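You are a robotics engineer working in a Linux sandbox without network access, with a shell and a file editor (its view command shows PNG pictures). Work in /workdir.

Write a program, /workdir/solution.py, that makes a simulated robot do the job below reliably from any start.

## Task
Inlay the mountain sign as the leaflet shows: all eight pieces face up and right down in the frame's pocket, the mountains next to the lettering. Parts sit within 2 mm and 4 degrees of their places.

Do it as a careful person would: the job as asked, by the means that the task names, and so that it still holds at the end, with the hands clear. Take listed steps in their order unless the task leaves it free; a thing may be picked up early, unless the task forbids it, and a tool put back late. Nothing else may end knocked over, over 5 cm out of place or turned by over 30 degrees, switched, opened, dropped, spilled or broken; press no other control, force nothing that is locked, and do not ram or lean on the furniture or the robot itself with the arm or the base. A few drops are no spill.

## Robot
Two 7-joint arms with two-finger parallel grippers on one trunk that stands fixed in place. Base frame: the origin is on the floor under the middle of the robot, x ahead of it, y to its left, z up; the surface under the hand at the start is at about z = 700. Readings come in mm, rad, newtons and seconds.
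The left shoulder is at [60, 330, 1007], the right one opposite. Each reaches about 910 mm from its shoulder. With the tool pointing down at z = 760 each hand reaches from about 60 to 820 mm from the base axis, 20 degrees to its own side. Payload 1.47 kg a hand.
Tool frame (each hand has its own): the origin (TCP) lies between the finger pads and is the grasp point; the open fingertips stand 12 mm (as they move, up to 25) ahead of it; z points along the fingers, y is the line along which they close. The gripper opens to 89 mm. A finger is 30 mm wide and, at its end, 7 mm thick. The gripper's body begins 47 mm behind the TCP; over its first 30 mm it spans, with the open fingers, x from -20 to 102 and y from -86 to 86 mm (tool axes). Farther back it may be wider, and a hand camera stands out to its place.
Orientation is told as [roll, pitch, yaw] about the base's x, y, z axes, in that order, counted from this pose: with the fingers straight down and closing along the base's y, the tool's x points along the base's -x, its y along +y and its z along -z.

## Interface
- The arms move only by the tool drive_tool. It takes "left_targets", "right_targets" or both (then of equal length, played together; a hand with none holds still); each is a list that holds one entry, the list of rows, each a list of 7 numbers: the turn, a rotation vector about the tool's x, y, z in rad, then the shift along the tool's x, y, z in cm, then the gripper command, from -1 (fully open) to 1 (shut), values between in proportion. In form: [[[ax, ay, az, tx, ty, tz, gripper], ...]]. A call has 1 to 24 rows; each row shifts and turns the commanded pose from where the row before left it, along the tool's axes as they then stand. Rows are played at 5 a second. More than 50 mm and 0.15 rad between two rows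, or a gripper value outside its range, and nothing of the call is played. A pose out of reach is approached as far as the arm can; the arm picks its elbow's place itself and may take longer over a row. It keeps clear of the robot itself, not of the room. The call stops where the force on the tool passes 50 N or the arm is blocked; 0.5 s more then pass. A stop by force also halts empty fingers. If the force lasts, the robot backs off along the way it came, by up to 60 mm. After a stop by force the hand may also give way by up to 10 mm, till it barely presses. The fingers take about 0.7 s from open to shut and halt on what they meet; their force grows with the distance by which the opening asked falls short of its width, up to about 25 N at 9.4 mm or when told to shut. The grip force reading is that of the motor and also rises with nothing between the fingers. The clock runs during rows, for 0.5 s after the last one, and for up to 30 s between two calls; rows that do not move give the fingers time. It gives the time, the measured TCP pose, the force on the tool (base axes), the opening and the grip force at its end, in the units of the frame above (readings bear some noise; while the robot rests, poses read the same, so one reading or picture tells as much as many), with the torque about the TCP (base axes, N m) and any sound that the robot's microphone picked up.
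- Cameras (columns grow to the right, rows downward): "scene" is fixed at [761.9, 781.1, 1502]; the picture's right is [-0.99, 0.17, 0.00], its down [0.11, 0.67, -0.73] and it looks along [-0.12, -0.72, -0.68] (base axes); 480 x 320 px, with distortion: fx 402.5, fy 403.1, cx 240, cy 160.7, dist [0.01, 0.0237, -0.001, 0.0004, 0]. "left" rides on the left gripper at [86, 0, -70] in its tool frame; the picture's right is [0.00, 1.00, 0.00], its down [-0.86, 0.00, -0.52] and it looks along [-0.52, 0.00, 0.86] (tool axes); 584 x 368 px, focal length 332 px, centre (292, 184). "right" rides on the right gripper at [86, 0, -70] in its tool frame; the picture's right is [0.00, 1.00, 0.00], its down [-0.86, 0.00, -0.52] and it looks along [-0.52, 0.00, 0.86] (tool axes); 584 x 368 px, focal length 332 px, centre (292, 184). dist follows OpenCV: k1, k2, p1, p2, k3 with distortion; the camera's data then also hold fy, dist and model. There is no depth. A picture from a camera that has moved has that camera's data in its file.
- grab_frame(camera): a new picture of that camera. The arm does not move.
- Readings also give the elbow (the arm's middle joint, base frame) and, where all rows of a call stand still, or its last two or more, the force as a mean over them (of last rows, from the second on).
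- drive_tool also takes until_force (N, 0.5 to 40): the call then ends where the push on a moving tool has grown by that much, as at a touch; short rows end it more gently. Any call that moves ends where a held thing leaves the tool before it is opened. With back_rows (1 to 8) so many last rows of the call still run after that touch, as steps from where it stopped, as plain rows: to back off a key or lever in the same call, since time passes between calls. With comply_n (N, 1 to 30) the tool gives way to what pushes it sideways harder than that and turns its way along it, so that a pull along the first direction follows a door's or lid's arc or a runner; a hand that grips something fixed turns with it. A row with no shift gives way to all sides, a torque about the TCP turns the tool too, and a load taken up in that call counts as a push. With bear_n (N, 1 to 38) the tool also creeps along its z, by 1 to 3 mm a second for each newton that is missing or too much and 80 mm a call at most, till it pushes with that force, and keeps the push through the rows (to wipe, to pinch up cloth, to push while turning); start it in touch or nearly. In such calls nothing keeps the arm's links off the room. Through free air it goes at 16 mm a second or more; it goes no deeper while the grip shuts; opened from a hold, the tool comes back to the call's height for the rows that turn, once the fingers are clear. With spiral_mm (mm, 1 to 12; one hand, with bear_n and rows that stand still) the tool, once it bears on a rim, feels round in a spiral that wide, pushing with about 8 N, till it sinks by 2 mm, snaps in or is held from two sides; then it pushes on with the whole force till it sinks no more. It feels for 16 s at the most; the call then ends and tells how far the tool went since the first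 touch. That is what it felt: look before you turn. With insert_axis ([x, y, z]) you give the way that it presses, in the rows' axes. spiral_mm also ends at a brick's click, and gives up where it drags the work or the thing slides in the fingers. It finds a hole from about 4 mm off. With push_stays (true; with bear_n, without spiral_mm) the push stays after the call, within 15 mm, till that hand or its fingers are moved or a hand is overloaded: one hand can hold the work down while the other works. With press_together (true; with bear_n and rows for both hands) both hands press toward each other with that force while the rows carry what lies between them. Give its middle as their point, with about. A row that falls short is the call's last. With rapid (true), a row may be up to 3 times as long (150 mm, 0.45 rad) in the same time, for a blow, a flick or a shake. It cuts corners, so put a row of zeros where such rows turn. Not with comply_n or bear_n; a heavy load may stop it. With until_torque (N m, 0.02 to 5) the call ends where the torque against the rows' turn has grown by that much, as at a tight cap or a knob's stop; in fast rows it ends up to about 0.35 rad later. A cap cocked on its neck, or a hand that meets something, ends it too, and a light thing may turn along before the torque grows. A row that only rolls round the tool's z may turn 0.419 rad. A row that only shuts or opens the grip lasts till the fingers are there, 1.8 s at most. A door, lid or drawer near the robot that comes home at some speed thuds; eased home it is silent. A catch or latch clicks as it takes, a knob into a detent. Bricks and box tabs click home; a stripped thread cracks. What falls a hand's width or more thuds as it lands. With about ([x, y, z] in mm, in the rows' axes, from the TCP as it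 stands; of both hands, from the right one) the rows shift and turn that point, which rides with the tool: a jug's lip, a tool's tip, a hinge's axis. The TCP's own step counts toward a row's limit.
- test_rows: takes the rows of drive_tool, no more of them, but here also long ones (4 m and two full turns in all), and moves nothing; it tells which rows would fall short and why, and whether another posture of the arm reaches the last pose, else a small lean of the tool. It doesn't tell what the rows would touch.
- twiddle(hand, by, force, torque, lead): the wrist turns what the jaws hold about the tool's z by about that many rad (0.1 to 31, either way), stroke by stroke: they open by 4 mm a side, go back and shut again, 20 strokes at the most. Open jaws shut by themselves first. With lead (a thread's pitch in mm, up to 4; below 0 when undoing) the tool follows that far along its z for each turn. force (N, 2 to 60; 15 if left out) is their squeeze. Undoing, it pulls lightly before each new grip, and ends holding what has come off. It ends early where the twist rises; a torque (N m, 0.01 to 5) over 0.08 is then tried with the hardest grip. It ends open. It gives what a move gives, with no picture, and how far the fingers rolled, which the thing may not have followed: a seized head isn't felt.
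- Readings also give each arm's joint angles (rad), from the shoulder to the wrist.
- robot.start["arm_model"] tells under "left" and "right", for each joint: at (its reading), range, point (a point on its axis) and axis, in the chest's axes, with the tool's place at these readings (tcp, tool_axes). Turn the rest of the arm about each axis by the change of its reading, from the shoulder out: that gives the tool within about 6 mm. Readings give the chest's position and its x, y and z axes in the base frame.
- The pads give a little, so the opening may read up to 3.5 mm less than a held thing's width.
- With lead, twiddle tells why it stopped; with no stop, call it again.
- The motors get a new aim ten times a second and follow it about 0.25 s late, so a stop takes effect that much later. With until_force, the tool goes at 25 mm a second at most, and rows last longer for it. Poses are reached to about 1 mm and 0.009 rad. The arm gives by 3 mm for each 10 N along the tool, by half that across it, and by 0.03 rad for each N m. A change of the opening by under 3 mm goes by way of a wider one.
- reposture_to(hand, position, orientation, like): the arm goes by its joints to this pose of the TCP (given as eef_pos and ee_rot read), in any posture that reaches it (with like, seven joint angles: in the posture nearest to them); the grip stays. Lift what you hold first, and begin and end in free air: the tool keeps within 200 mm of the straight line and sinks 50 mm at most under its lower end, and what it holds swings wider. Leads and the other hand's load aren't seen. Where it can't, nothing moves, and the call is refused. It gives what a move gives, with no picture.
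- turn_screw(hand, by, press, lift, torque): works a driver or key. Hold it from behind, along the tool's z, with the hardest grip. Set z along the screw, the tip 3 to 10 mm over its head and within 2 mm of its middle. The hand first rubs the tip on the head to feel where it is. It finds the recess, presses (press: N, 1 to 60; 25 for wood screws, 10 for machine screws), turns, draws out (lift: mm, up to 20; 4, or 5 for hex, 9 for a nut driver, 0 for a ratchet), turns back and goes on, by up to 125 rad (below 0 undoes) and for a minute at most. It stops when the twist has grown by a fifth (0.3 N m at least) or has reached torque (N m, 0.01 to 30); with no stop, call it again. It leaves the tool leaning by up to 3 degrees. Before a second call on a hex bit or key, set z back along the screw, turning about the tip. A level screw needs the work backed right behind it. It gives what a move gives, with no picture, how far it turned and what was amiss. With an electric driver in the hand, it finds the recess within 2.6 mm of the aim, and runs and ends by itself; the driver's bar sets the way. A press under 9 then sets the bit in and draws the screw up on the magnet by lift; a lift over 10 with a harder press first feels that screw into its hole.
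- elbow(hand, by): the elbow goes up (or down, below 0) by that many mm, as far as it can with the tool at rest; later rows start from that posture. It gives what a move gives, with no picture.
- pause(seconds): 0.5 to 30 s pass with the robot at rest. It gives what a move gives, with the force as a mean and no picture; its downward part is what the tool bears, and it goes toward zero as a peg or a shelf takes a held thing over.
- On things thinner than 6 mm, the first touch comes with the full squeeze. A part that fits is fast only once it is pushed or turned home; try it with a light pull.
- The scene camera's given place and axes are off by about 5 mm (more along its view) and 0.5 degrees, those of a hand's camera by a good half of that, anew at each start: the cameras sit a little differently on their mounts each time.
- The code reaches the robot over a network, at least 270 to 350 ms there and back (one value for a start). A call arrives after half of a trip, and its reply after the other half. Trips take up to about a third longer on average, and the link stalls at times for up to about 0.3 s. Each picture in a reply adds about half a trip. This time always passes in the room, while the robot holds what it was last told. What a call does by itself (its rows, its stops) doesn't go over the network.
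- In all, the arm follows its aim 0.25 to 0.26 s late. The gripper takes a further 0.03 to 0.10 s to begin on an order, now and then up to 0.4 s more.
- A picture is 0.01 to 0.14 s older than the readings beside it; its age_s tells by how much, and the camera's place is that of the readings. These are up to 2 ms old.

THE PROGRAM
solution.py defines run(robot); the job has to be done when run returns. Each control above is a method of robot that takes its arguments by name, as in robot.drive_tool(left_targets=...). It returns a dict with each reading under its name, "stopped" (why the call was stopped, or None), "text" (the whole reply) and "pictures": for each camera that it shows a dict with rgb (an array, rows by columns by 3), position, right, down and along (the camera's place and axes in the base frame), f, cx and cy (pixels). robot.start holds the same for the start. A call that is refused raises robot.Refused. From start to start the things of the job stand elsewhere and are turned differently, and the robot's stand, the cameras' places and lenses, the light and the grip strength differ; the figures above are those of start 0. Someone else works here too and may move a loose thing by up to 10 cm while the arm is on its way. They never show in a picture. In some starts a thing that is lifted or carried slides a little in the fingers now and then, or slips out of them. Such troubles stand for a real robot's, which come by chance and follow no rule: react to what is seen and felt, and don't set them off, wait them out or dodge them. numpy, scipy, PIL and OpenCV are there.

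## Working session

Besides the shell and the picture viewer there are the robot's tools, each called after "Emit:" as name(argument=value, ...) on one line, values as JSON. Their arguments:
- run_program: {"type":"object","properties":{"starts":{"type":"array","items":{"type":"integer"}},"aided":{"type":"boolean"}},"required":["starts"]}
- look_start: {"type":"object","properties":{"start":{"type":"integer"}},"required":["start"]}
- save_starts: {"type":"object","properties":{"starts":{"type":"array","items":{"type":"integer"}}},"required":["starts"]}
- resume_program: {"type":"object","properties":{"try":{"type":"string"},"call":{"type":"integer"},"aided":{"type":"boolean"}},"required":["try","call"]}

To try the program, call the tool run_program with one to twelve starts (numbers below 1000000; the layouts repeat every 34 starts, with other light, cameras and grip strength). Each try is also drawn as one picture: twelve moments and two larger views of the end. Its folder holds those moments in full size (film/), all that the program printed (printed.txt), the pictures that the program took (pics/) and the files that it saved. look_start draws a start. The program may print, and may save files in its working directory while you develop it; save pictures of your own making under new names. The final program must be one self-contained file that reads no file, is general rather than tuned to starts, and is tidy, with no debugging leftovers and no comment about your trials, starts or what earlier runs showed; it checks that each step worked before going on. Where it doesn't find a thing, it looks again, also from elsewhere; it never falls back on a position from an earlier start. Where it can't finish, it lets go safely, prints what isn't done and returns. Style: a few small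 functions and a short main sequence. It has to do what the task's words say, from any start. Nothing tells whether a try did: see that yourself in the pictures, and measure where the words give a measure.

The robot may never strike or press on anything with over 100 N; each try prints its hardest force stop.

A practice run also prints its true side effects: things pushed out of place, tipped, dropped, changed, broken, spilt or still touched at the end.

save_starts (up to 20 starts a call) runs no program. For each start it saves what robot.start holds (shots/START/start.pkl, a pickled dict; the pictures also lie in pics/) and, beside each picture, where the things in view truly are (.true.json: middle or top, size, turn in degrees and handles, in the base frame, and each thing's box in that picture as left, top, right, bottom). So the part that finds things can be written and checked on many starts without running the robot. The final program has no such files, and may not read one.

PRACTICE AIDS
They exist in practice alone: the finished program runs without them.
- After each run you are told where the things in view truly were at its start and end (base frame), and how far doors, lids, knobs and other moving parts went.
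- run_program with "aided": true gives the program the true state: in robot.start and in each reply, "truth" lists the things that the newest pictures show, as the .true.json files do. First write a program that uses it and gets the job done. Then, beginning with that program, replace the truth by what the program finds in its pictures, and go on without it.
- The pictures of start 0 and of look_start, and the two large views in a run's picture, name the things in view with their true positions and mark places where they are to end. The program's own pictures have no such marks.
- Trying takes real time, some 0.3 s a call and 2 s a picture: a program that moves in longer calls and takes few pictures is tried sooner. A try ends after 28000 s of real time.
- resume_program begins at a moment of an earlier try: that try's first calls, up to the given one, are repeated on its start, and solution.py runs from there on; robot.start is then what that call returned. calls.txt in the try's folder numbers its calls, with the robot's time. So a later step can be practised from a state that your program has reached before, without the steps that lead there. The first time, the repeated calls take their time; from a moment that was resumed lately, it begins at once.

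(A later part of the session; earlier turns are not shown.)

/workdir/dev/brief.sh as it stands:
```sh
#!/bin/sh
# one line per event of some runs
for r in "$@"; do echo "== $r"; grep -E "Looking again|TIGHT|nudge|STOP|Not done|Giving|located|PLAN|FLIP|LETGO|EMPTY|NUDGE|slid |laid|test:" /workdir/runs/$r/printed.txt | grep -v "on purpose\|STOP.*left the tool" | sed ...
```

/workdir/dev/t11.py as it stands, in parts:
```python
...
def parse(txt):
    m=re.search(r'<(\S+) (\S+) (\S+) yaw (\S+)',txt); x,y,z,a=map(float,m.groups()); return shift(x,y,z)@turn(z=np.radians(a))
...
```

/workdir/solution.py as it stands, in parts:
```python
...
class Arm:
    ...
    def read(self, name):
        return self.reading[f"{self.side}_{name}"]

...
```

Emit:
run_program(starts=[43,48,49,50])

```text
start 43: the program ran to its end; ended at 1307 s after 645 calls; force stops 0; side effects: none; picture: runs/030_start43/film.png
truly, at the start (base frame, mm): maple sign frame middle [627.0, -25.0, 710.0], turned -145.0 degrees; brown mountain piece middle [458.0, -79.0, 712.0], turned -127.0 degrees; blue sky piece middle [387.0, 15.0, 709.0], turned -143.0 degrees; red mountain piece middle [617.0, 215.0, 712.0], turned -133.0 degrees; blue sky piece middle [678.0, 284.0, 709.0], turned -119.0 degrees; brown mountain piece middle [468.0, 82.0, 712.0], turned -125.0 degrees; blue sky piece middle [702.0, 166.0, 709.0], turned -148.0 degrees; red mountain piece middle [789.0, 73.0, 712.0], turned -104.0 degrees; blue sky piece middle [563.0, 161.0, 709.0], turned -134.0 degrees; cast cap lifter middle [780.0, 253.0, 711.0], turned -121.0 degrees
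truly, at the end (base frame, mm): maple sign frame middle [627.0, -23.0, 710.0], turned -145.0 degrees; brown mountain piece middle [672.0, 17.0, 725.0], turned -145.0 degrees; blue sky piece middle [691.0, -9.0, 722.0], turned -145.0 degrees; red mountain piece middle [640.0, -5.0, 725.0], turned -145.0 degrees; blue sky piece middle [662.0, -37.0, 722.0], turned -145.0 degrees; brown mountain piece middle [605.0, -25.0, 725.0], turned -145.0 degrees; blue sky piece middle [630.0, -60.0, 722.0], turned -145.0 degrees; red mountain piece middle [573.0, -48.0, 725.0], turned -145.0 degrees; blue sky piece middle [593.0, -76.0, 722.0], turned -145.0 degrees
aw -144.3 tilt -0.0,0.5>
[617 1250s]     rank 2.71 0.89 <584.6 -94.0 721.1 yaw -144.3 tilt 0.0,0.5>
[617 1250s]     rank 2.71 0.89 <584.6 -94.0 721.0 yaw -144.3 tilt -0.0,0.5>
[617 1250s]     rank 2.70 0.88 <584.7 -94.0 721.0 yaw -144.3 tilt -0.4,0.6>
[617 1250s] located blue sky piece 4 2.71 0.89 <584.6 -94.0 721.0 yaw -144.3 tilt -0.0,0.5> <14.1 1.3 8.5 yaw 0.7 tilt -0.0,0.5>
[617 1250s] PLAN blue sky piece 4 right 0.00 39.70 57.70 <-2.1 9.5 36.6 az 90.0 z 0.00,0.00> None
[619 1263s]   at right <590.2 -99.7 818.4 az -54.2 z -0.00,-0.00> stretch 506 roll -1.78/-1.71
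[620 1263s]   track blue sky piece 4 [1.00] <0.2 -0.2 -0.0 yaw 0.1 tilt 0.0,-0.0>
[622 1268s]   track blue sky piece 4 [0.96] <0.2 0.1 -0.0 yaw 0.1 tilt -0.0,-0.0>
[625 1272s]   gentle 1.60 4.40
[626 1273s] gripped 39.30 39.70 <-0.5 0.3 -0.2 yaw 0.1 tilt 0.2,0.0> [0.50 0.70 0.40]
[628 1276s]   watch blue sky piece 4 0.89 <-0.3 0.4 -0.0 yaw 0.0 tilt 0.0,-0.2>
[630 1278s]   watch blue sky piece 4 0.79 <-0.0 -0.2 -0.0 yaw 0.0 tilt 0.0,-0.2>
[630 1278s]   track frame [0.97] <0.7 -0.1 -0.0 yaw -0.0 tilt -0.0,-0.0>
[633 1282s]   watch blue sky piece 4 0.94 <0.0 -0.2 0.0 yaw 0.0 tilt 0.0,-0.0>
[633 1282s]   track frame [1.00] <-0.1 0.0 0.0 yaw 0.0 tilt 0.0,0.0>
[634 1285s] aimed <-1.0 -0.7 2.6 yaw -0.0 tilt 0.0,-0.2> 4.71 [-0.40 -1.40 -0.50] False
[635 1288s] entered <-1.2 -0.9 -2.3 yaw -0.0 tilt -0.2,-0.4> -0.13 [-1.70 -2.30 3.70] False
[636 1289s] rested <-1.2 -0.8 -2.2 yaw -0.0 tilt -0.2,-0.4> -0.03 [0.30 0.20 2.10] False
[640 1297s] touched -0.39 [-1.20 0.40 0.20] stopped in row 13 (right hand): the force on the tool changed by as mu
[644 1302s] frame [0.77 0.77] <627.3 -23.0 699.5 yaw -144.9 tilt -0.0,0.0>
[644 1302s] inspect brown mountain piece 1 0.65 0.90 <-0.7 -0.4 -0.0 yaw -0.1 tilt -0.0,-0.0>
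[644 1302s] inspect red mountain piece 2 0.84 0.90 <-0.7 -0.5 -0.0 yaw -0.1 tilt 0.0,0.0>
[644 1302s] inspect brown mountain piece 3 0.82 0.89 <-1.2 -0.8 0.0 yaw 0.2 tilt -0.0,0.0>
[644 1302s] inspect red mountain piece 4 0.80 0.90 <-1.6 -0.5 0.0 yaw 0.3 tilt 0.0,0.0>
[644 1302s] inspect blue sky piece 1 0.62 0.76 <-0.8 -0.2 0.0 yaw 0.0 tilt 0.0,-0.0>
[644 1302s] inspect blue sky piece 2 0.65 0.80 <-0.1 -0.2 0.0 yaw -0.4 tilt 0.0,-0.0>
[644 1302s] inspect blue sky piece 3 0.89 0.85 <-1.1 0.9 -0.0 yaw -2.0 tilt -0.0,-0.0>
[644 1302s] inspect blue sky piece 4 0.73 0.83 <-0.9 0.3 -0.0 yaw -0.2 tilt -0.0,-0.0>
[645 1307s]   at right <310.4 -347.5 1039.8 az -99.8 z -0.00,0.01> stretch 330 roll -1.48/-1.39

start 48: the program ran to its end; ended at 1587 s after 752 calls; force stops 0; side effects: none; picture: runs/030_start48/film.png
truly, at the start (base frame, mm): maple sign frame middle [594.0, -129.0, 710.0], turned -137.0 degrees; brown mountain piece middle [467.0, -228.0, 712.0], turned -34.0 degrees; blue sky piece middle [381.0, -117.0, 709.0], turned -71.0 degrees; red mountain piece middle [593.0, 100.0, 712.0], turned -140.0 degrees; blue sky piece middle [622.0, 158.0, 709.0], turned -130.0 degrees; brown mountain piece middle [449.0, -39.0, 712.0], turned -136.0 degrees; blue sky piece middle [675.0, 68.0, 709.0], turned -60.0 degrees; red mountain piece middle [731.0, -19.0, 712.0], turned -144.0 degrees; blue sky piece middle [502.0, 0.0, 709.0], turned -131.0 degrees; cast cap lifter middle [745.0, 147.0, 711.0], turned -121.0 degrees; cast cap lifter middle [837.0, 210.0, 711.0], turned -133.0 degrees; cast cap lifter middle [900.0, 302.0, 711.0], turned -145.0 degrees; leaflet middle [981.0, 117.0, 833.0], turned -133.0 degrees
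truly, at the end (base frame, mm): maple sign frame middle [594.0, -129.0, 710.0], turned -137.0 degrees; brown mountain piece middle [634.0, -83.0, 725.0], turned -137.0 degrees; blue sky piece middle [655.0, -106.0, 722.0], turned -137.0 degrees; red mountain piece middle [605.0, -110.0, 725.0], turned -137.0 degrees; blue sky piece middle [631.0, -139.0, 722.0], turned -137.0 degrees; brown mountain piece middle [573.0, -134.0, 725.0], turned -137.0 degrees; blue sky piece middle [602.0, -166.0, 722.0], turned -137.0 degrees; red mountain piece middle [543.0, -161.0, 725.0], turned -137.0 degrees; blue sky piece middle [567.0, -187.0, 722.0], turned -137.0 degrees
2.00 3.70
[716 1519s] gripped 39.70 39.70 <0.6 0.0 0.7 yaw 0.1 tilt 0.2,0.1> [0.60 0.50 0.30]
[718 1521s]   watch blue sky piece 4 0.79 <0.1 -0.1 -0.0 yaw 0.1 tilt 0.1,0.2>
[719 1526s]   at right <608.4 106.2 761.8 az -47.2 z 0.05,-0.06> stretch 625 roll -1.58/-1.49
[721 1532s] laid <0.5 -0.3 0.7 yaw -0.1 tilt -0.0,0.2>
[723 1536s] PLAN blue sky piece 4 right 0.00 39.70 57.70 <-2.1 9.5 36.6 az 90.0 z 0.00,0.00> None
[726 1538s]   track blue sky piece 4 [0.97] <0.9 -0.1 0.0 yaw -0.1 tilt 0.0,0.0>
[728 1543s]   track blue sky piece 4 [0.71 0.71] <-0.1 0.2 -0.0 yaw 0.1 tilt 0.0,0.0>
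[731 1547s]   gentle 1.80 5.30
[732 1549s] gripped 39.50 39.70 <0.3 -0.1 -0.3 yaw -0.3 tilt -0.0,-0.0> [-0.20 -0.60 0.60]
[734 1551s]   watch blue sky piece 4 0.67 <0.1 0.4 0.0 yaw 0.0 tilt 0.0,0.4>
[734 1551s]   slid? 0.81 1.74 <0.3 0.7 -0.5 yaw 0.4 tilt 0.2,1.5>
[735 1556s]   at right <575.9 -207.8 781.5 az -47.0 z -0.01,0.00> stretch 456 roll -2.09/-1.94
[736 1556s]   watch blue sky piece 4 0.75 <-0.0 -0.2 0.1 yaw 0.1 tilt 0.0,0.4>
[736 1556s]   track frame [0.91] <-0.3 0.2 0.0 yaw 0.2 tilt 0.0,0.0>
[739 1561s]   watch blue sky piece 4 0.75 <0.1 -0.1 0.0 yaw 0.0 tilt 0.0,0.2>
[739 1561s]   track frame [1.00] <-0.4 -0.3 -0.0 yaw -0.2 tilt 0.0,0.0>
[741 1564s] aimed <-0.8 -0.1 2.1 yaw 0.2 tilt -0.0,0.1> 3.86 [1.20 -1.30 0.50] False
[742 1567s] entered <-0.9 -0.5 -1.5 yaw 0.2 tilt 0.1,0.2> 0.28 [0.50 -1.10 0.00] True
[743 1568s] rested <-1.0 -0.5 -1.5 yaw 0.2 tilt 0.2,0.2> 0.28 [-1.70 -2.40 1.20] False
[747 1576s] touched -0.23 [0.20 0.70 0.30] stopped in row 12 (right hand): the force on the tool changed by as mu
[751 1582s] frame [0.78 0.78 0.00] <593.4 -128.9 699.4 yaw -137.4 tilt 0.0,-0.0>
[751 1582s] inspect brown mountain piece 1 0.80 0.90 <-0.4 -0.5 0.0 yaw -0.3 tilt -0.0,0.0>
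[751 1582s] inspect red mountain piece 2 0.75 0.91 <-0.7 -0.3 0.0 yaw -0.3 tilt 0.0,0.0>
[751 1582s] inspect brown mountain piece 3 0.83 0.89 <-1.4 -0.5 0.0 yaw 0.2 tilt -0.0,0.0>
[751 1582s] inspect red mountain piece 4 0.57 0.89 <-1.0 -0.6 0.0 yaw -0.5 tilt 0.0,0.0>
[751 1582s] inspect blue sky piece 1 0.63 0.75 <-0.6 -0.8 -0.0 yaw 0.0 tilt -0.0,-0.0>
[751 1582s] inspect blue sky piece 2 0.79 0.85 <0.7 0.4 -0.0 yaw 3.3 tilt -0.0,-0.0>
[751 1582s] inspect blue sky piece 3 0.71 0.82 <-0.9 0.3 -0.0 yaw 0.9 tilt -0.0,-0.0>
[751 1582s] inspect blue sky piece 4 0.72 0.83 <-1.0 0.4 -0.0 yaw 0.2 tilt -0.0,-0.0>
[752 1587s]   at right <311.4 -344.7 1041.6 az -79.9 z -0.00,-0.01> stretch 332 roll -1.80/-1.87

start 49: the program ran to its end; ended at 1306 s after 643 calls; force stops 0; side effects: none; picture: runs/030_start49/film.png
truly, at the start (base frame, mm): maple sign frame middle [589.0, -93.0, 710.0], turned -134.0 degrees; brown mountain piece middle [495.0, -245.0, 712.0], turned -154.0 degrees; blue sky piece middle [411.0, -138.0, 709.0], turned -140.0 degrees; red mountain piece middle [574.0, 116.0, 712.0], turned -153.0 degrees; blue sky piece middle [629.0, 164.0, 709.0], turned -125.0 degrees; brown mountain piece middle [455.0, 5.0, 712.0], turned -161.0 degrees; blue sky piece middle [690.0, 60.0, 709.0], turned -163.0 degrees; red mountain piece middle [734.0, -25.0, 712.0], turned -131.0 degrees; blue sky piece middle [521.0, 52.0, 709.0], turned -153.0 degrees; cast cap lifter middle [745.0, 147.0, 711.0], turned -121.0 degrees
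truly, at the end (base frame, mm): maple sign frame middle [589.0, -93.0, 710.0], turned -134.0 degrees; brown mountain piece middle [626.0, -45.0, 725.0], turned -134.0 degrees; blue sky piece middle [649.0, -67.0, 722.0], turned -134.0 degrees; red mountain piece middle [598.0, -74.0, 725.0], turned -134.0 degrees; blue sky piece middle [626.0, -100.0, 722.0], turned -134.0 degrees; brown mountain piece middle [568.0, -100.0, 725.0], turned -134.0 degrees; blue sky piece middle [599.0, -129.0, 722.0], turned -134.0 degrees; red mountain piece middle [540.0, -128.0, 725.0], turned -134.0 degrees; blue sky piece middle [565.0, -152.0, 722.0], turned -134.0 degrees
 1237s] laid <-0.1 -0.1 0.3 yaw 0.3 tilt 0.1,-0.0>
[609 1246s]   at left <310.0 346.1 1041.8 az -40.1 z 0.00,0.00> stretch 331 roll -2.38/-2.47
[609 1246s] PLAN blue sky piece 4 right 0.40 39.70 57.70 <-2.1 9.5 36.6 az -90.0 z 0.00,0.00> None
[612 1254s]   at right <583.2 116.4 795.3 az 136.1 z -0.00,0.00> stretch 612 roll 1.47/1.68
[614 1255s]   track blue sky piece 4 [0.94] <-0.3 -0.9 0.0 yaw 0.3 tilt -0.0,-0.0>
[616 1260s]   track blue sky piece 4 [0.77 0.77] <-0.1 -0.2 0.0 yaw 0.5 tilt 0.0,0.0>
[620 1265s]   gentle 1.60 4.20
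[621 1266s] gripped 39.30 39.70 <-0.5 0.0 0.1 yaw -0.1 tilt -0.2,0.1> [-0.20 0.00 0.40]
[623 1269s]   watch blue sky piece 4 0.62 <-0.5 0.1 0.0 yaw 0.0 tilt -0.0,-0.5>
[623 1269s]   slid? 0.90 2.23 <-0.1 -1.2 -0.7 yaw 0.1 tilt -0.1,-1.9>
[624 1273s]   at right <575.3 -170.7 781.7 az 136.3 z 0.01,-0.00> stretch 461 roll 1.07/1.31
[626 1275s]   watch blue sky piece 4 0.69 <-0.0 -0.2 0.0 yaw 0.0 tilt -0.0,-0.4>
[626 1275s]   slid? 0.88 1.50 <0.2 -1.0 -0.4 yaw 0.0 tilt -0.1,-1.3>
[626 1275s]   track frame [0.92] <-0.5 -0.7 -0.0 yaw -0.0 tilt -0.0,-0.0>
[629 1279s]   watch blue sky piece 4 0.81 <0.1 -0.1 -0.0 yaw 0.0 tilt 0.0,-0.2>
[629 1279s]   track frame [1.00] <-0.5 -0.2 -0.0 yaw -0.0 tilt -0.0,-0.0>
[632 1284s] aimed <-0.8 -0.4 2.2 yaw 0.1 tilt -0.0,0.1> 3.94 [0.00 -0.50 -0.40] False
[633 1287s] entered <-0.6 -0.7 -2.1 yaw 0.1 tilt -0.1,-0.0> -0.33 [-1.10 -0.80 2.20] False
[634 1288s] rested <-0.6 -0.7 -2.1 yaw 0.1 tilt -0.1,-0.0> -0.33 [-0.10 -1.40 3.80] False
[638 1296s] touched -0.42 [0.20 0.70 0.90] stopped in row 12 (right hand): the force on the tool changed by as mu
[642 1301s] frame [0.78 0.00] <588.3 -92.6 699.7 yaw -133.9 tilt 0.0,-0.0>
[642 1301s] inspect brown mountain piece 1 0.79 0.93 <-0.1 -0.7 -0.0 yaw -1.1 tilt 0.0,0.0>
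[642 1301s] inspect red mountain piece 2 0.79 0.92 <-0.8 -0.1 0.0 yaw -0.1 tilt -0.0,-0.0>
[642 1301s] inspect brown mountain piece 3 1.00 0.91 <-1.4 -0.1 0.0 yaw 0.1 tilt 0.0,-0.0>
[642 1301s] inspect red mountain piece 4 0.87 0.90 <-1.1 -0.3 0.0 yaw -0.4 tilt 0.0,-0.0>
[642 1301s] inspect blue sky piece 1 0.70 0.92 <-0.6 0.4 0.0 yaw 0.3 tilt -0.0,-0.0>
[642 1301s] inspect blue sky piece 2 0.65 0.97 <-0.9 -0.3 0.0 yaw -0.8 tilt -0.0,-0.0>
[642 1301s] inspect blue sky piece 3 0.82 1.00 <-0.9 0.6 0.0 yaw 0.7 tilt -0.0,-0.0>
[642 1301s] inspect blue sky piece 4 0.74 0.99 <-0.9 -0.0 0.0 yaw -0.2 tilt 0.0,-0.0>
[643 1306s]   at right <308.4 -345.5 1039.9 az 89.8 z 0.00,-0.00> stretch 328 roll 1.51/1.50

start 50: the program ran to its end; ended at 1042 s after 539 calls; force stops 0; side effects: none; picture: runs/030_start50/film.png
truly, at the start (base frame, mm): maple sign frame middle [637.0, -174.0, 710.0], turned -134.0 degrees; brown mountain piece middle [535.0, -290.0, 712.0], turned -135.0 degrees; blue sky piece middle [445.0, -202.0, 709.0], turned 2.0 degrees; red mountain piece middle [583.0, 75.0, 712.0], turned -149.0 degrees; blue sky piece middle [688.0, 162.0, 709.0], turned -158.0 degrees; brown mountain piece middle [471.0, -70.0, 712.0], turned -134.0 degrees; blue sky piece middle [689.0, 20.0, 709.0], turned -130.0 degrees; red mountain piece middle [798.0, -108.0, 712.0], turned -132.0 degrees; blue sky piece middle [514.0, 11.0, 709.0], turned -138.0 degrees; cast cap lifter middle [780.0, 112.0, 711.0], turned -121.0 degrees
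truly, at the end (base frame, mm): maple sign frame middle [633.0, -172.0, 710.0], turned -134.0 degrees; brown mountain piece middle [671.0, -124.0, 725.0], turned -134.0 degrees; blue sky piece middle [694.0, -146.0, 722.0], turned -134.0 degrees; red mountain piece middle [643.0, -153.0, 725.0], turned -134.0 degrees; blue sky piece middle [671.0, -179.0, 722.0], turned -134.0 degrees; brown mountain piece middle [613.0, -178.0, 725.0], turned -134.0 degrees; blue sky piece middle [644.0, -208.0, 722.0], turned -134.0 degrees; red mountain piece middle [585.0, -207.0, 725.0], turned -134.0 degrees; blue sky piece middle [610.0, -231.0, 722.0], turned -134.0 degrees
truly, parts that move: sanding disc turns from 0 (shut) to 360 (open) degrees: 0 at the start, 0 to 0 on the way, 0 at the end
.74 0.88 <599.2 -249.6 720.2 yaw -131.5 tilt -2.0,-0.8>
[508 973s]     rank 2.74 0.88 <599.2 -249.6 720.2 yaw -131.6 tilt -2.0,-0.8>
[508 973s] located blue sky piece 4 2.74 0.88 <599.2 -249.6 720.2 yaw -131.5 tilt -2.0,-0.8> <18.7 -3.2 7.9 yaw 2.3 tilt -2.0,-0.8>
[508 973s] PLAN blue sky piece 4 right 0.51 39.70 51.70 <-2.1 7.6 38.5 az 90.0 z 0.00,0.14> None
[511 993s]   at right <598.7 -250.8 819.2 az -41.8 z 0.12,-0.05> stretch 445 roll -2.16/-2.05
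[516 1002s]   gentle 2.10 4.70
[517 1003s] gripped 39.80 39.70 <1.4 0.6 -0.1 yaw -0.1 tilt 0.0,0.1> [-0.30 -0.70 -0.30]
[519 1006s]   watch blue sky piece 4 0.53 <-0.4 1.0 0.0 yaw -0.0 tilt 0.0,0.4>
[519 1006s]   slid? 0.89 1.77 <-0.2 2.1 -0.9 yaw 0.6 tilt 0.4,1.7>
[521 1008s]   watch blue sky piece 4 0.53 <0.0 0.2 0.0 yaw 0.0 tilt 0.0,0.2>
[521 1008s]   slid? 0.89 1.82 <0.2 1.2 -0.9 yaw 0.6 tilt 0.5,1.4>
[521 1008s]   track frame [0.91] <0.9 0.6 0.0 yaw -0.0 tilt -0.0,-0.0>
[524 1013s]   watch blue sky piece 4 0.58 <0.0 0.0 -0.0 yaw 0.0 tilt 0.0,0.1>
[524 1013s]   slid? 0.44 16.69 <0.2 6.3 1.1 yaw 0.0 tilt 0.0,3.2>
[524 1013s]   track frame [1.00] <0.2 0.3 0.0 yaw 0.2 tilt -0.0,-0.0>
[528 1019s] aimed <-0.5 -0.4 1.4 yaw -0.1 tilt -0.1,0.1> 3.38 [-0.30 0.00 0.10] False
[529 1021s] entered <-1.1 -0.3 -1.8 yaw -0.1 tilt -0.2,0.3> 0.15 [0.60 -2.10 2.20] False
[530 1022s] rested <-1.1 -0.6 -1.7 yaw -0.1 tilt -0.0,0.0> 0.30 [0.70 -2.50 2.70] False
[534 1031s] touched 0.16 [0.40 0.20 0.40] stopped in row 12 (right hand): the force on the tool changed by as mu
[537 1036s]   at right <599.1 -112.3 884.8 az -59.8 z -0.00,0.00> stretch 521 roll -1.72/-1.61
[538 1036s] frame [0.76 0.76 0.00] <633.4 -171.7 699.3 yaw -133.7 tilt -0.0,-0.0>
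[538 1036s] inspect brown mountain piece 1 0.82 0.90 <-0.2 0.3 0.0 yaw -0.6 tilt -0.0,0.0>
[538 1036s] inspect red mountain piece 2 0.78 0.91 <-0.7 0.1 0.0 yaw 0.2 tilt 0.0,-0.0>
[538 1036s] inspect brown mountain piece 3 0.76 0.89 <-1.0 -0.4 0.0 yaw -0.1 tilt 0.0,0.0>
[538 1036s] inspect red mountain piece 4 0.76 0.90 <-1.4 -0.2 0.0 yaw 0.4 tilt 0.0,-0.0>
[538 1036s] inspect blue sky piece 1 0.64 0.82 <-0.2 0.2 -0.0 yaw -0.3 tilt 0.0,-0.0>
[538 1036s] inspect blue sky piece 2 0.71 0.79 <-0.3 -0.3 0.0 yaw -0.2 tilt 0.0,0.0>
[538 1036s] inspect blue sky piece 3 0.62 0.84 <-0.8 -0.3 0.0 yaw -0.2 tilt 0.0,-0.0>
[538 1036s] inspect blue sky piece 4 0.77 0.80 <-1.1 -0.6 0.0 yaw 0.3 tilt 0.0,-0.0>
[539 1042s]   at right <308.8 -344.2 1042.4 az -90.3 z 0.00,-0.00> stretch 330 roll -1.62/-1.67
```

```bash
cd /workdir && dev/brief.sh 030_start43 030_start48 030_start49 030_start50
```

```text
== 030_start43
[84 PLAN M1 right 0.51 39.70 57.70 slot|[124 PLAN M2 left 0.70 39.70 57.70 slot|[150 PLAN M3 left 0.00 39.70 57.70 slot|!!: the M3 slipped out of the fingers.|[176 loc M3 2.67 0.91 713.8 yaw -142.0 tilt -1.1,0.3>|[179 332s] slid -0.11 -0.02 [-2.00 -1.70 4.20]|!!: the M3 is not seen to be right home.|[192 loc M3 2.63 0.71 712.4 yaw -141.7 tilt -0.0,0.0>|[195 PLAN M4 left 0.95 39.70 46.70 slot|!!: the M4 slipped out of the fingers.|[218 loc M4 2.94 0.94 699.4 yaw -107.0 tilt 0.0,-0.0>|[218 PLAN M4 left 0.51 39.70 51.70 slot|[229 445s] LETGO M4 [ 4.24 -0.87]|[244 loc M4 2.65 0.84 718.0 yaw -143.1 tilt 12.7,0.6>|!!: the M4 is not seen to be right home.|[259 loc M4 2.66 0.89 717.7 yaw -143.5 tilt 11.9,0.4>|[259 PLAN M4 left 1.11 65.51 83.51 table 699.4 tilt 0.0,0.0>|laid <-0.3 0.1 2.4|[274 PLAN M4 left 0.00 39.70 57.70 slot|!!: the fingers met something beside the M4.|[283 570s]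 EMPTY M3|[292 loc M4 2.66 0.88 701.2 yaw -145.2 tilt -1.5,1.4>|[292 583s] nudge M3 [ 32.34 -13.39]|[308 loc M3 2.86 0.92 699.4 yaw -145.8 tilt -0.0,-0.0>|[308 PLAN M3 left 0.00 39.70 57.70 slot|[333 PLAN M4 right 0.40 39.70 57.70 slot|[360 PLAN S1 right 0.69 39.70 57.70 slot|[373 759s] LETGO S1 [0.11 3.39]|[388 loc S1 2.35 0.72 718.7 yaw -145.6 tilt -1.2,7.0>|[391 803s] slid 7.43 6.80 [0.30 -1.30 4.90]|!!: the S1 is not seen to be right home.|[404 loc S1 2.44 0.76 718.3 yaw -145.0 tilt -0.9,5.0>|[404 PLAN S1 right 1.62 39.70 57.70 table 699.4 tilt 0.0,0.0>|laid <-1.1 -0.6 1.6|[417 PLAN S1 right 0.84 39.70 57.70 slot|[448 PLAN S2 left 1.21 39.70 57.70 slot|[488 PLAN S3 left 0.34 39.70 57.70 slot|[501 1013s] LETGO S3 [-4.02 -3.49]|[515 loc S3 2.41 0.81 724.4 yaw -144.8 tilt -31.6,-2.0>|[515 PLAN S3 left 1.60 58.61 76.61 table 699.5 tilt 0.0,0.0>|laid <-0.2 -0.1 -0.0|[528 PLAN S3 left 0.34 39.70 57.70 slot|[555 PLAN S4 right 0.40 39.70 57.70 slot|[569 1156s] LETGO S4 [ 3.86 -0.42]|[584 loc S4 2.56 0.73 718.3 yaw -144.1 tilt 10.9,0.2>|[588 1196s] slid 6.81 6.21 [-1.50 1.20 5.10]|!!: the S4 is not seen to be right home.|[601 loc S4 2.56 0.81 717.5 yaw -144.5 tilt 9.5,0.6>|[601 1215s] nudge S4 [-12.4  -10.11]|[617 loc S4 2.71 0.89 721.0 yaw -144.3 tilt -0.0,0.5>|[617 PLAN S4 right 0.00 39.70 57.70 slot|

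== 030_start48
[83 PLAN M1 right 0.00 39.70 57.70 slot|[98 175s] LETGO M1 [3.79 0.15]|[113 loc M1 2.79 0.85 712.4 yaw -137.1 tilt -0.0,0.0>|[116 PLAN M2 right 0.00 39.70 51.70 slot|[132 254s] LETGO M2 [-4.97 -2.3 ]|[146 loc M2 2.63 0.83 727.7 yaw -154.8 tilt -36.4,-10.6>|[146 PLAN M2 right 1.50 73.56 89.00 table 699.4 tilt 0.0,0.0>|!!: the M2 slipped out of the fingers.|[172 loc M2 2.70 0.77 699.4 yaw 122.3 tilt -0.0,0.0>|[172 PLAN M2 right 0.00 39.70 57.70 slot|!!: the M2 is not where it was.|[190 loc M2 2.86 0.86 699.4 yaw 123.5 tilt -0.0,-0.0>|[190 PLAN M2 right 0.00 39.70 57.70 slot|[217 PLAN M3 right 0.00 39.70 57.70 slot|!!: the M3 slipped out of the fingers.|[241 loc M3 2.64 0.89 718.2 yaw -140.5 tilt -0.2,-8.5>|[241 PLAN M3 right 1.04 58.68 76.68 table 699.5 tilt 0.0,0.0>|laid <-0.9 0.5 -0.7|[256 PLAN M3 right 0.00 39.70 57.70 slot|[283 PLAN M4 right 1.07 48.70 66.70 table 699.3 tilt 0.0,0.0>|laid <-0.8 -0.4 0.4|[298 PLAN M4 right 0.00 39.70 57.70 slot|[311 642s] LETGO M4 [ 4.01 -0.37]|[325 loc M4 2.61 0.89 719.7 yaw -136.8 tilt 5.9,-6.9>|[328 683s] slid 9.11 5.56 [-0.90 0.30 4.20]|!!: the M4 is not seen to be right home.|[341 loc M4 2.50 0.83 717.7 yaw -137.1 tilt 12.9,1.2>|[341 703s] nudge M4 [-10.65 -11.94]|[357 loc M4 2.57 0.78 717.1 yaw -137.0 tilt 12.8,-0.0>|[357 743s] nudge M4 [-11.73 -10.88]|[373 loc M4 2.64 0.84 717.9 yaw -137.6 tilt 17.1,0.0>|[373 PLAN M4 right 2.08 75.72 89.00 table 699.3 tilt 0.0,0.0>|!!: the M4 slipped out of the fingers.|[395 loc M4 2.59 0.90 713.6 yaw -137.9 tilt 1.0,36.8>|[395 PLAN M4 right 0.15 39.70 57.70 table 699.3 tilt 0.0,0.0>|laid <-0.2 0.5 0.3|[410 PLAN M4 right 0.00 39.70 57.70 slot|[436 PLAN S1 right 0.00 39.70 57.70 slot|[473 PLAN S2 left 0.31 39.70 57.70 table 699.3 tilt 0.0,0.0>|!!: the S2 slipped out of the fingers.|[499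 loc S2 2.85 0.74 699.3 yaw -129.9 tilt 0.0,0.0>|[499 PLAN S2 left 1.52 39.70 57.70 slot|!!: the S2 slipped out of the fingers.|[523 loc S2 2.92 0.81 699.3 yaw -141.2 tilt -0.0,-0.0>|[523 PLAN S2 left 1.52 39.70 57.70 slot|[551 PLAN S3 right 0.91 39.70 57.70 slot|[564 1191s] LETGO S3 [-3.8   1.52]|[578 loc S3 2.33 0.78 726.6 yaw -132.9 tilt -25.1,5.4>|[580 PLAN S3 left 2.20 39.70 51.70 table 699.3 tilt 0.0,0.0>|laid <0.2 0.3 -0.4|[601 PLAN S3 right 0.40 39.70 57.70 slot|!!: the S3 slipped out of the fingers.|[627 loc S3 2.61 0.89 737.4 yaw -137.3 tilt -0.8,-0.0>|[627 PLAN S3 right 0.00 39.70 57.70 slot|[650 PLAN S4 right 0.00 39.70 57.70 slot|[664 1404s] LETGO S4 [3.18 0.32]|[679 loc S4 2.46 0.73 718.2 yaw -137.2 tilt 11.6,1.0>|!!: the S4 is not seen to be right home.|[694 loc S4 2.51 0.79 717.5 yaw -137.5 tilt 11.6,0.5>|[694 1459s] nudge S4 [-11.3  -11.32]|[710 loc S4 2.81 0.96 720.7 yaw -136.9 tilt 3.1,0.3>|[710 PLAN S4 right 3.14 39.70 46.70 table 699.4 tilt 0.0,0.0>|laid <0.5 -0.3 0.7|[723 PLAN S4 right 0.00 39.70 57.70 slot|

== 030_start49
[86 PLAN M1 right 0.00 39.70 57.70 slot|[100 176s] LETGO M1 [-2.92  2.49]|[115 loc M1 2.65 0.82 716.7 yaw -131.2 tilt -13.9,-0.7>|[118 220s] slid 4.10 4.06 [0.70 -1.30 3.60]|!!: the M1 is not seen to be right home.|[131 loc M1 2.70 0.89 716.7 yaw -131.2 tilt -14.5,-0.9>|[131 PLAN M1 right 0.59 39.70 57.70 table 699.3 tilt 0.0,0.0>|laid <-0.4 0.5 0.7|[146 PLAN M1 right 0.00 39.70 57.70 slot|[175 PLAN M2 right 0.00 39.70 57.70 slot|!!: the M2 is not where it was.|[193 loc M2 2.88 0.85 699.3 yaw -155.4 tilt -0.0,0.0>|[193 PLAN M2 right 0.00 39.70 57.70 slot|[206 396s] LETGO M2 [-3.89 -1.3 ]|[220 loc M2 2.62 0.93 726.3 yaw -133.9 tilt -39.2,-0.2>|[220 PLAN M2 right 1.31 73.56 89.00 table 699.3 tilt 0.0,0.0>|!!: the M2 slipped out of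 the fingers.|[244 loc M2 2.61 0.84 718.0 yaw -105.8 tilt -5.9,-9.7>|[244 PLAN M2 right 0.21 39.70 57.70 table 699.3 tilt 0.0,0.0>|laid <-0.9 0.3 0.4|[259 PLAN M2 right 0.00 39.70 57.70 slot|!!: the M2 slipped out of the fingers.|[280 loc M2 2.73 0.82 699.3 yaw -139.1 tilt -0.0,-0.0>|[280 PLAN M2 right 0.00 39.70 57.70 slot|[303 PLAN M3 right 0.00 39.70 57.70 slot|[326 PLAN M4 right 1.49 39.70 57.70 slot|[339 685s] LETGO M4 [ 3.92 -0.21]|[353 loc M4 2.39 0.70 717.7 yaw -131.0 tilt 12.3,1.0>|!!: the M4 is not seen to be right home.|[368 loc M4 2.39 0.69 717.5 yaw -131.2 tilt 12.2,1.5>|[368 739s] nudge M4 [ -8.96 -13.25]|[384 loc M4 2.61 0.83 717.2 yaw -133.7 tilt 16.7,0.6>|[384 PLAN M4 right 2.01 75.72 89.00 table 699.5 tilt 0.0,0.0>|laid <-1.2 0.2 0.5|[398 PLAN M4 right 0.00 39.70 57.70 slot|[421 PLAN S1 right 0.20 39.70 57.70 slot|[461 PLAN S2 left 0.31 39.70 57.70 table 699.5 tilt 0.0,0.0>|laid <0.5 0.9 3.8|[480 PLAN S2 right 0.40 39.70 57.70 slot|[508 PLAN S3 left 1.04 39.70 57.70 slot|[536 PLAN S4 right 0.40 39.70 57.70 slot|[548 1103s] LETGO S4 [ 3.94 -0.1 ]|[563 loc S4 2.53 0.76 717.5 yaw -133.3 tilt 13.9,0.2>|!!: the S4 is not seen to be right home.|[578 loc S4 2.59 0.82 717.6 yaw -133.7 tilt 13.0,0.2>|[578 1160s] nudge S4 [-10.91 -11.7 ]|[594 loc S4 2.83 0.96 718.9 yaw -133.9 tilt 17.5,0.1>|[595 PLAN S4 left 4.06 74.51 89.00 table 699.7 tilt 0.0,0.0>|laid <-0.1 -0.1 0.3|[609 PLAN S4 right 0.40 39.70 57.70 slot|

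== 030_start50
[84 PLAN M1 right 0.00 39.70 57.70 slot|[109 PLAN M2 right 0.00 39.70 57.70 slot|[135 PLAN M3 right 0.00 39.70 57.70 slot|[149 259s] LETGO M3 [ 0.3 -2.1]|[163 loc M3 2.75 0.91 726.6 yaw -138.9 tilt -33.0,-8.2>|[163 PLAN M3 right 0.82 58.68 76.68 table 699.1 tilt 0.0,0.0>|laid <-1.0 -1.1 -0.1|[179 PLAN M3 right 0.00 39.70 57.70 slot|[203 PLAN M4 right 2.79 65.51 83.51 table 699.2 tilt 0.0,0.0>|laid <-0.7 0.5 0.1|[220 PLAN M4 right 0.00 39.70 57.70 slot|[236 452s] LETGO M4 [ 4.7  -0.39]|[251 loc M4 2.67 0.93 719.4 yaw -133.0 tilt 5.4,-8.0>|[261 PLAN M4 left 1.79 48.70 66.70 table 699.2 tilt 0.0,0.0>|laid <0.4 0.3 0.5|[278 PLAN M4 right 0.40 39.70 57.70 slot|[308 PLAN S1 right 0.00 39.70 57.70 slot|[352 PLAN S2 left 0.31 39.70 57.70 table 699.1 tilt 0.0,0.0>|laid <-0.0 -0.4 0.2|[369 PLAN S2 right 0.40 39.70 57.70 slot|[400 PLAN S3 right 0.95 39.70 57.70 slot|[431 PLAN S4 right 0.42 39.70 57.70 slot|[445 841s] LETGO S4 [ 3.64 -0.65]|[460 loc S4 2.38 0.63 719.2 yaw -132.1 tilt 6.1,-2.4>|!!: the S4 is not seen to be right home.|[476 loc S4 2.59 0.79 717.6 yaw -132.0 tilt 9.6,-1.8>|[476 899s] nudge S4 [-12.73  -9.69]|[492 loc S4 2.65 0.83 718.3 yaw -132.7 tilt 15.2,-0.6>|[492 935s] nudge S4 [-11.37 -11.26]|[508 loc S4 2.74 0.88 720.2 yaw -131.5 tilt -2.0,-0.8>|[508 PLAN S4 right 0.51 39.70 51.70 slot|
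```

```bash
cd /workdir && rm -rf dev/src_030 && cp -r src dev/src_030 && cat > dev/clean.py <<'E'
import ast,glob,re,builtins
src=''.join(open(f).read() for f in sorted(glob.glob('/workdir/src/[a-f]_*.py')))
tree=ast.parse(src); L=src.split('\n'); drop=set()
def islog(n): return isinstance(n,ast.Expr) and isinstance(n.value,ast.Call) and getattr(n.value.func,'id','')=='log'
for n in ast.walk(tree):
    if islog(n): drop|=set(range(n.lineno,n.end_lineno+1))
    if isinstance(n,ast.FunctionDef) and n.name=='where': drop|=set(range(n.lineno,n.end_lineno+2))
out='\n'.join(l for k,l in enumerate(L,1) if k not in drop).rstrip('\n')+'\n'
open('/workdir/solution.py','w').write(out)
tree=ast.parse(out)
loads=[n.id for n in ast.walk(tree) if isinstance(n,ast.Name) and isinstance(n.ctx,ast.Load)]
attrs={n.attr for n in ast.walk(tree) if isinstance(n,ast.Attribute) and isinstance(n.ctx,ast.Load)}
stores={n.id for n in ast.walk(tree) if isinstance(n,ast.Name) and isinstance(n.ctx,ast.Store)}
defs={n.name for n in ast.walk(tree) if isinstance(n,(ast.FunctionDef,ast.ClassDef))}
args={a.arg for n in ast.walk(tree) if isinstance(n,ast.arguments) for a in n.args+n.kwonlyargs+[x for x in (n.vararg,n.kwarg) if x]}
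imps={(a.asname or a.name) for n in ast.walk(tree) if isinstance(n,(ast.Import,ast.ImportFrom)) for a in n.names}
exc={n.name for n in ast.walk(tree) if isinstance(n,ast.ExceptHandler)}
print('unused',sorted(x for x in defs|imps|stores if x not in loads and x not in attrs and not x.startswith('_') and x!='run'))
print('unused attrs',{n.attr for n in ast.walk(tree) if isinstance(n,ast.Attribute) and isinstance(n.ctx,ast.Store)}-attrs)
print('undefined',sorted(set(loads)-stores-defs-args-imps-exc-set(dir(builtins))))
for f in ast.walk(tree):
    if isinstance(f,ast.FunctionDef):
        ld={n.id for n in ast.walk(f) if isinstance(n,ast.Name) and isinstance(n.ctx,ast.Load)}
        st={n.id for n in ast.walk(f) if isinstance(n,ast.Name) and isinstance(n.ctx,ast.Store)}|{a.arg for a in f.args.args}
        u=st-ld-{'_','self'}
        if u: print('unused local',f.name,u)
        if f.end_lineno-f.lineno>32: print('long',f.name,f.end_lineno-f.lineno)
print('lines',out.count('\n'),'over 100:',sum(len(l)>100 for l in out.split('\n')),'max',max(map(len,out.split('\n'))))
E
python3 dev/clean.py; awk 'length>100 {print FILENAME":"FNR": "$0}' solution.py
```

```text
unused []
unused attrs set()
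undefined []
unused local candidates {'y', 'x'}
long locate 45
long insert 35
lines 1821 over 100: 41 max 115
solution.py:203:             tops = [(thing.outline, thing.height)] + [(rectangle(*POCKET), FLOOR)] * bool(thing.lips)
solution.py:206:                 cv2.fillConvexPoly(heights, np.round(top[:, :2] - self.CORNER).astype(np.int32), top[:, 2].min())
solution.py:217:         return np.any([self.depth(points + way * sight) > 1.5 for way in (2, 7, 13, 21, 32)], axis=0)
solution.py:437:             scores = cv2.matchTemplate(window(mask, corner - slack, weights.shape[::-1] + 2 * slack),
solution.py:445:             if len(kept) < 3 and all(apart(pose, k)[0] > 20 or apart(pose, k)[1] > 0.5 for k in kept):
solution.py:500:             cv2.distanceTransform(np.uint8(~edges | (np.cos(across - k * np.pi / 6) < 0.85)), cv2.DIST_L2, 3)
solution.py:515:         """High where the edges lie on edges, the piece's colour is inside and none is left outside."""
solution.py:530:                 + 0.5 * np.maximum(self.look_up(self.own, self.project(inner)), self.covered(inner)).mean(1)
solution.py:534:         """The share of the piece's outline that is filled with colour that nothing else explains."""
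solution.py:546:     votes = [np.where(e.view.shows(pixels), 2 * e.look_up(e.own, pixels) + e.look_up(e.unexplained, pixels) - 2, 0)
solution.py:579:     standing = np.array([turn(-np.pi / 2 * y, np.pi / 2 * x) for _, _, (x, y) in sides(piece.outline)])
solution.py:580:     tilts = [lambda n: upright, lambda n: upright, lambda n: over, lambda n: random.choice(standing, n),
solution.py:596:     return cv2.Canny((128 + image / 2).clip(0, 255).astype(np.uint8), least, 1.5 * least, L2gradient=True)
solution.py:604:     lens = np.array([[first.focal, 0, first.centre[0]], [0, first.focal, first.centre[1]], [0, 0, 1]])
solution.py:634:         counts += view.shows(pixels, 5)[:, None] * np.c_[np.ones(len(points)), sample(distance, pixels) < 3]
solution.py:726:         """How far the arm's posture is from the one that is planned with, told by the last joint."""
solution.py:781:                  for k in np.unique(np.linspace(-1, len(leg) - 1, each + 1)[1:].clip(0).astype(int))]
solution.py:791:             if self.load and ("left the tool" in (self.reading["stopped"] or "") or not self.holding):
solution.py:818:             hand=self.side, position=pose[:3, 3].tolist(), like=[0, -0.8, 0, 2.5, 0, 1.5, float(roll)],
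solution.py:845:         """Grip something so wide, hard only once the fingers feel it. Returns whether they hold it."""
solution.py:934:         return ((np.abs(x) < 16) & (np.abs(np.abs(y) - width / 2 - 3) < 6) & (z < fingertip(width) - 2)
solution.py:1000:                                                  np.arange(12) * np.pi / 6, (-0.3, 0.1, 0.45, 0.75)):
solution.py:1016:     return sorted((poses[k] for k in chosen), key=lambda pose: arm.posture(pose)[1] * -np.sign(arm.roll))
solution.py:1043:         if all(bench.clearance(arm, shift(z=z) @ pose, SHUT, above=point[2] + 3) > 2 for z in (0, 20)):
solution.py:1086:             if high - low > 16:             # parallel sides: also at either end, and by the very top
solution.py:1117:     groups = [[np.eye(4)] + tipped(0.7) * int(slant(pose) > 0.3), tipped(np.pi / 2), tipped(np.pi)[:1]]
solution.py:1172:         if not (arm.reaches(pose, EASY_STRETCH + 5) and arm.reaches(shift(z=40) @ pose, FULL_STRETCH)):
solution.py:1218:     """Holds on a piece that lies so, each with an attitude to let go in as its goal, cheapest first."""
solution.py:1229:     """Where a piece held by this plan can be let go in this attitude, and be taken on from there."""
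solution.py:1236:     for spot, extra in itertools.product(free_spots(bench), sorted(np.arange(-5, 7) * np.pi / 6, key=abs)):
solution.py:1240:         cost = max(0, 25 - margin) / 15 + (np.dot(way, (0.004, 0.5)) if slant(attitude) else 0.3 * abs(extra))
solution.py:1364:         found = [s for view in views for s in sightings(bench.frame, [view], bench.level, spread, last)]
solution.py:1403:     pose, support = fit(frame, frame.pose, views, FLAT if bench.surveyed else LEVEL, reaches, mount=True)
solution.py:1428:     found = [(score, piece, pose) for piece in bench.pieces if not piece.inlaid and piece not in seen
solution.py:1443:     """Keep the stereo points that stand over the table, in company, and that other views confirm."""
solution.py:1448:         rows.append(np.c_[points, witnessed(points, [other for other in views if other is not view])])
solution.py:1453:                                           for near in tree.query_ball_point(points, 20)]).reshape(-1, 3).T
solution.py:1454:     adrift = (points[:, 2] > TABLE + 120) & (tree.query_ball_point(points, 100, return_length=True) < 60)
solution.py:1528:         if search(bench, piece, spot) or (piece.pose is not last and search(bench, piece, piece.pose[:3, 3])):
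solution.py:1574:     """Whether there is a way through all poses of a plan, and the robot says that it gets through."""
solution.py:1680:             arm.feel(shift(*step, float(arm.read("wrist_force")[2] > 3)) @ arm.pose, TOUCH, step=1.0)
```

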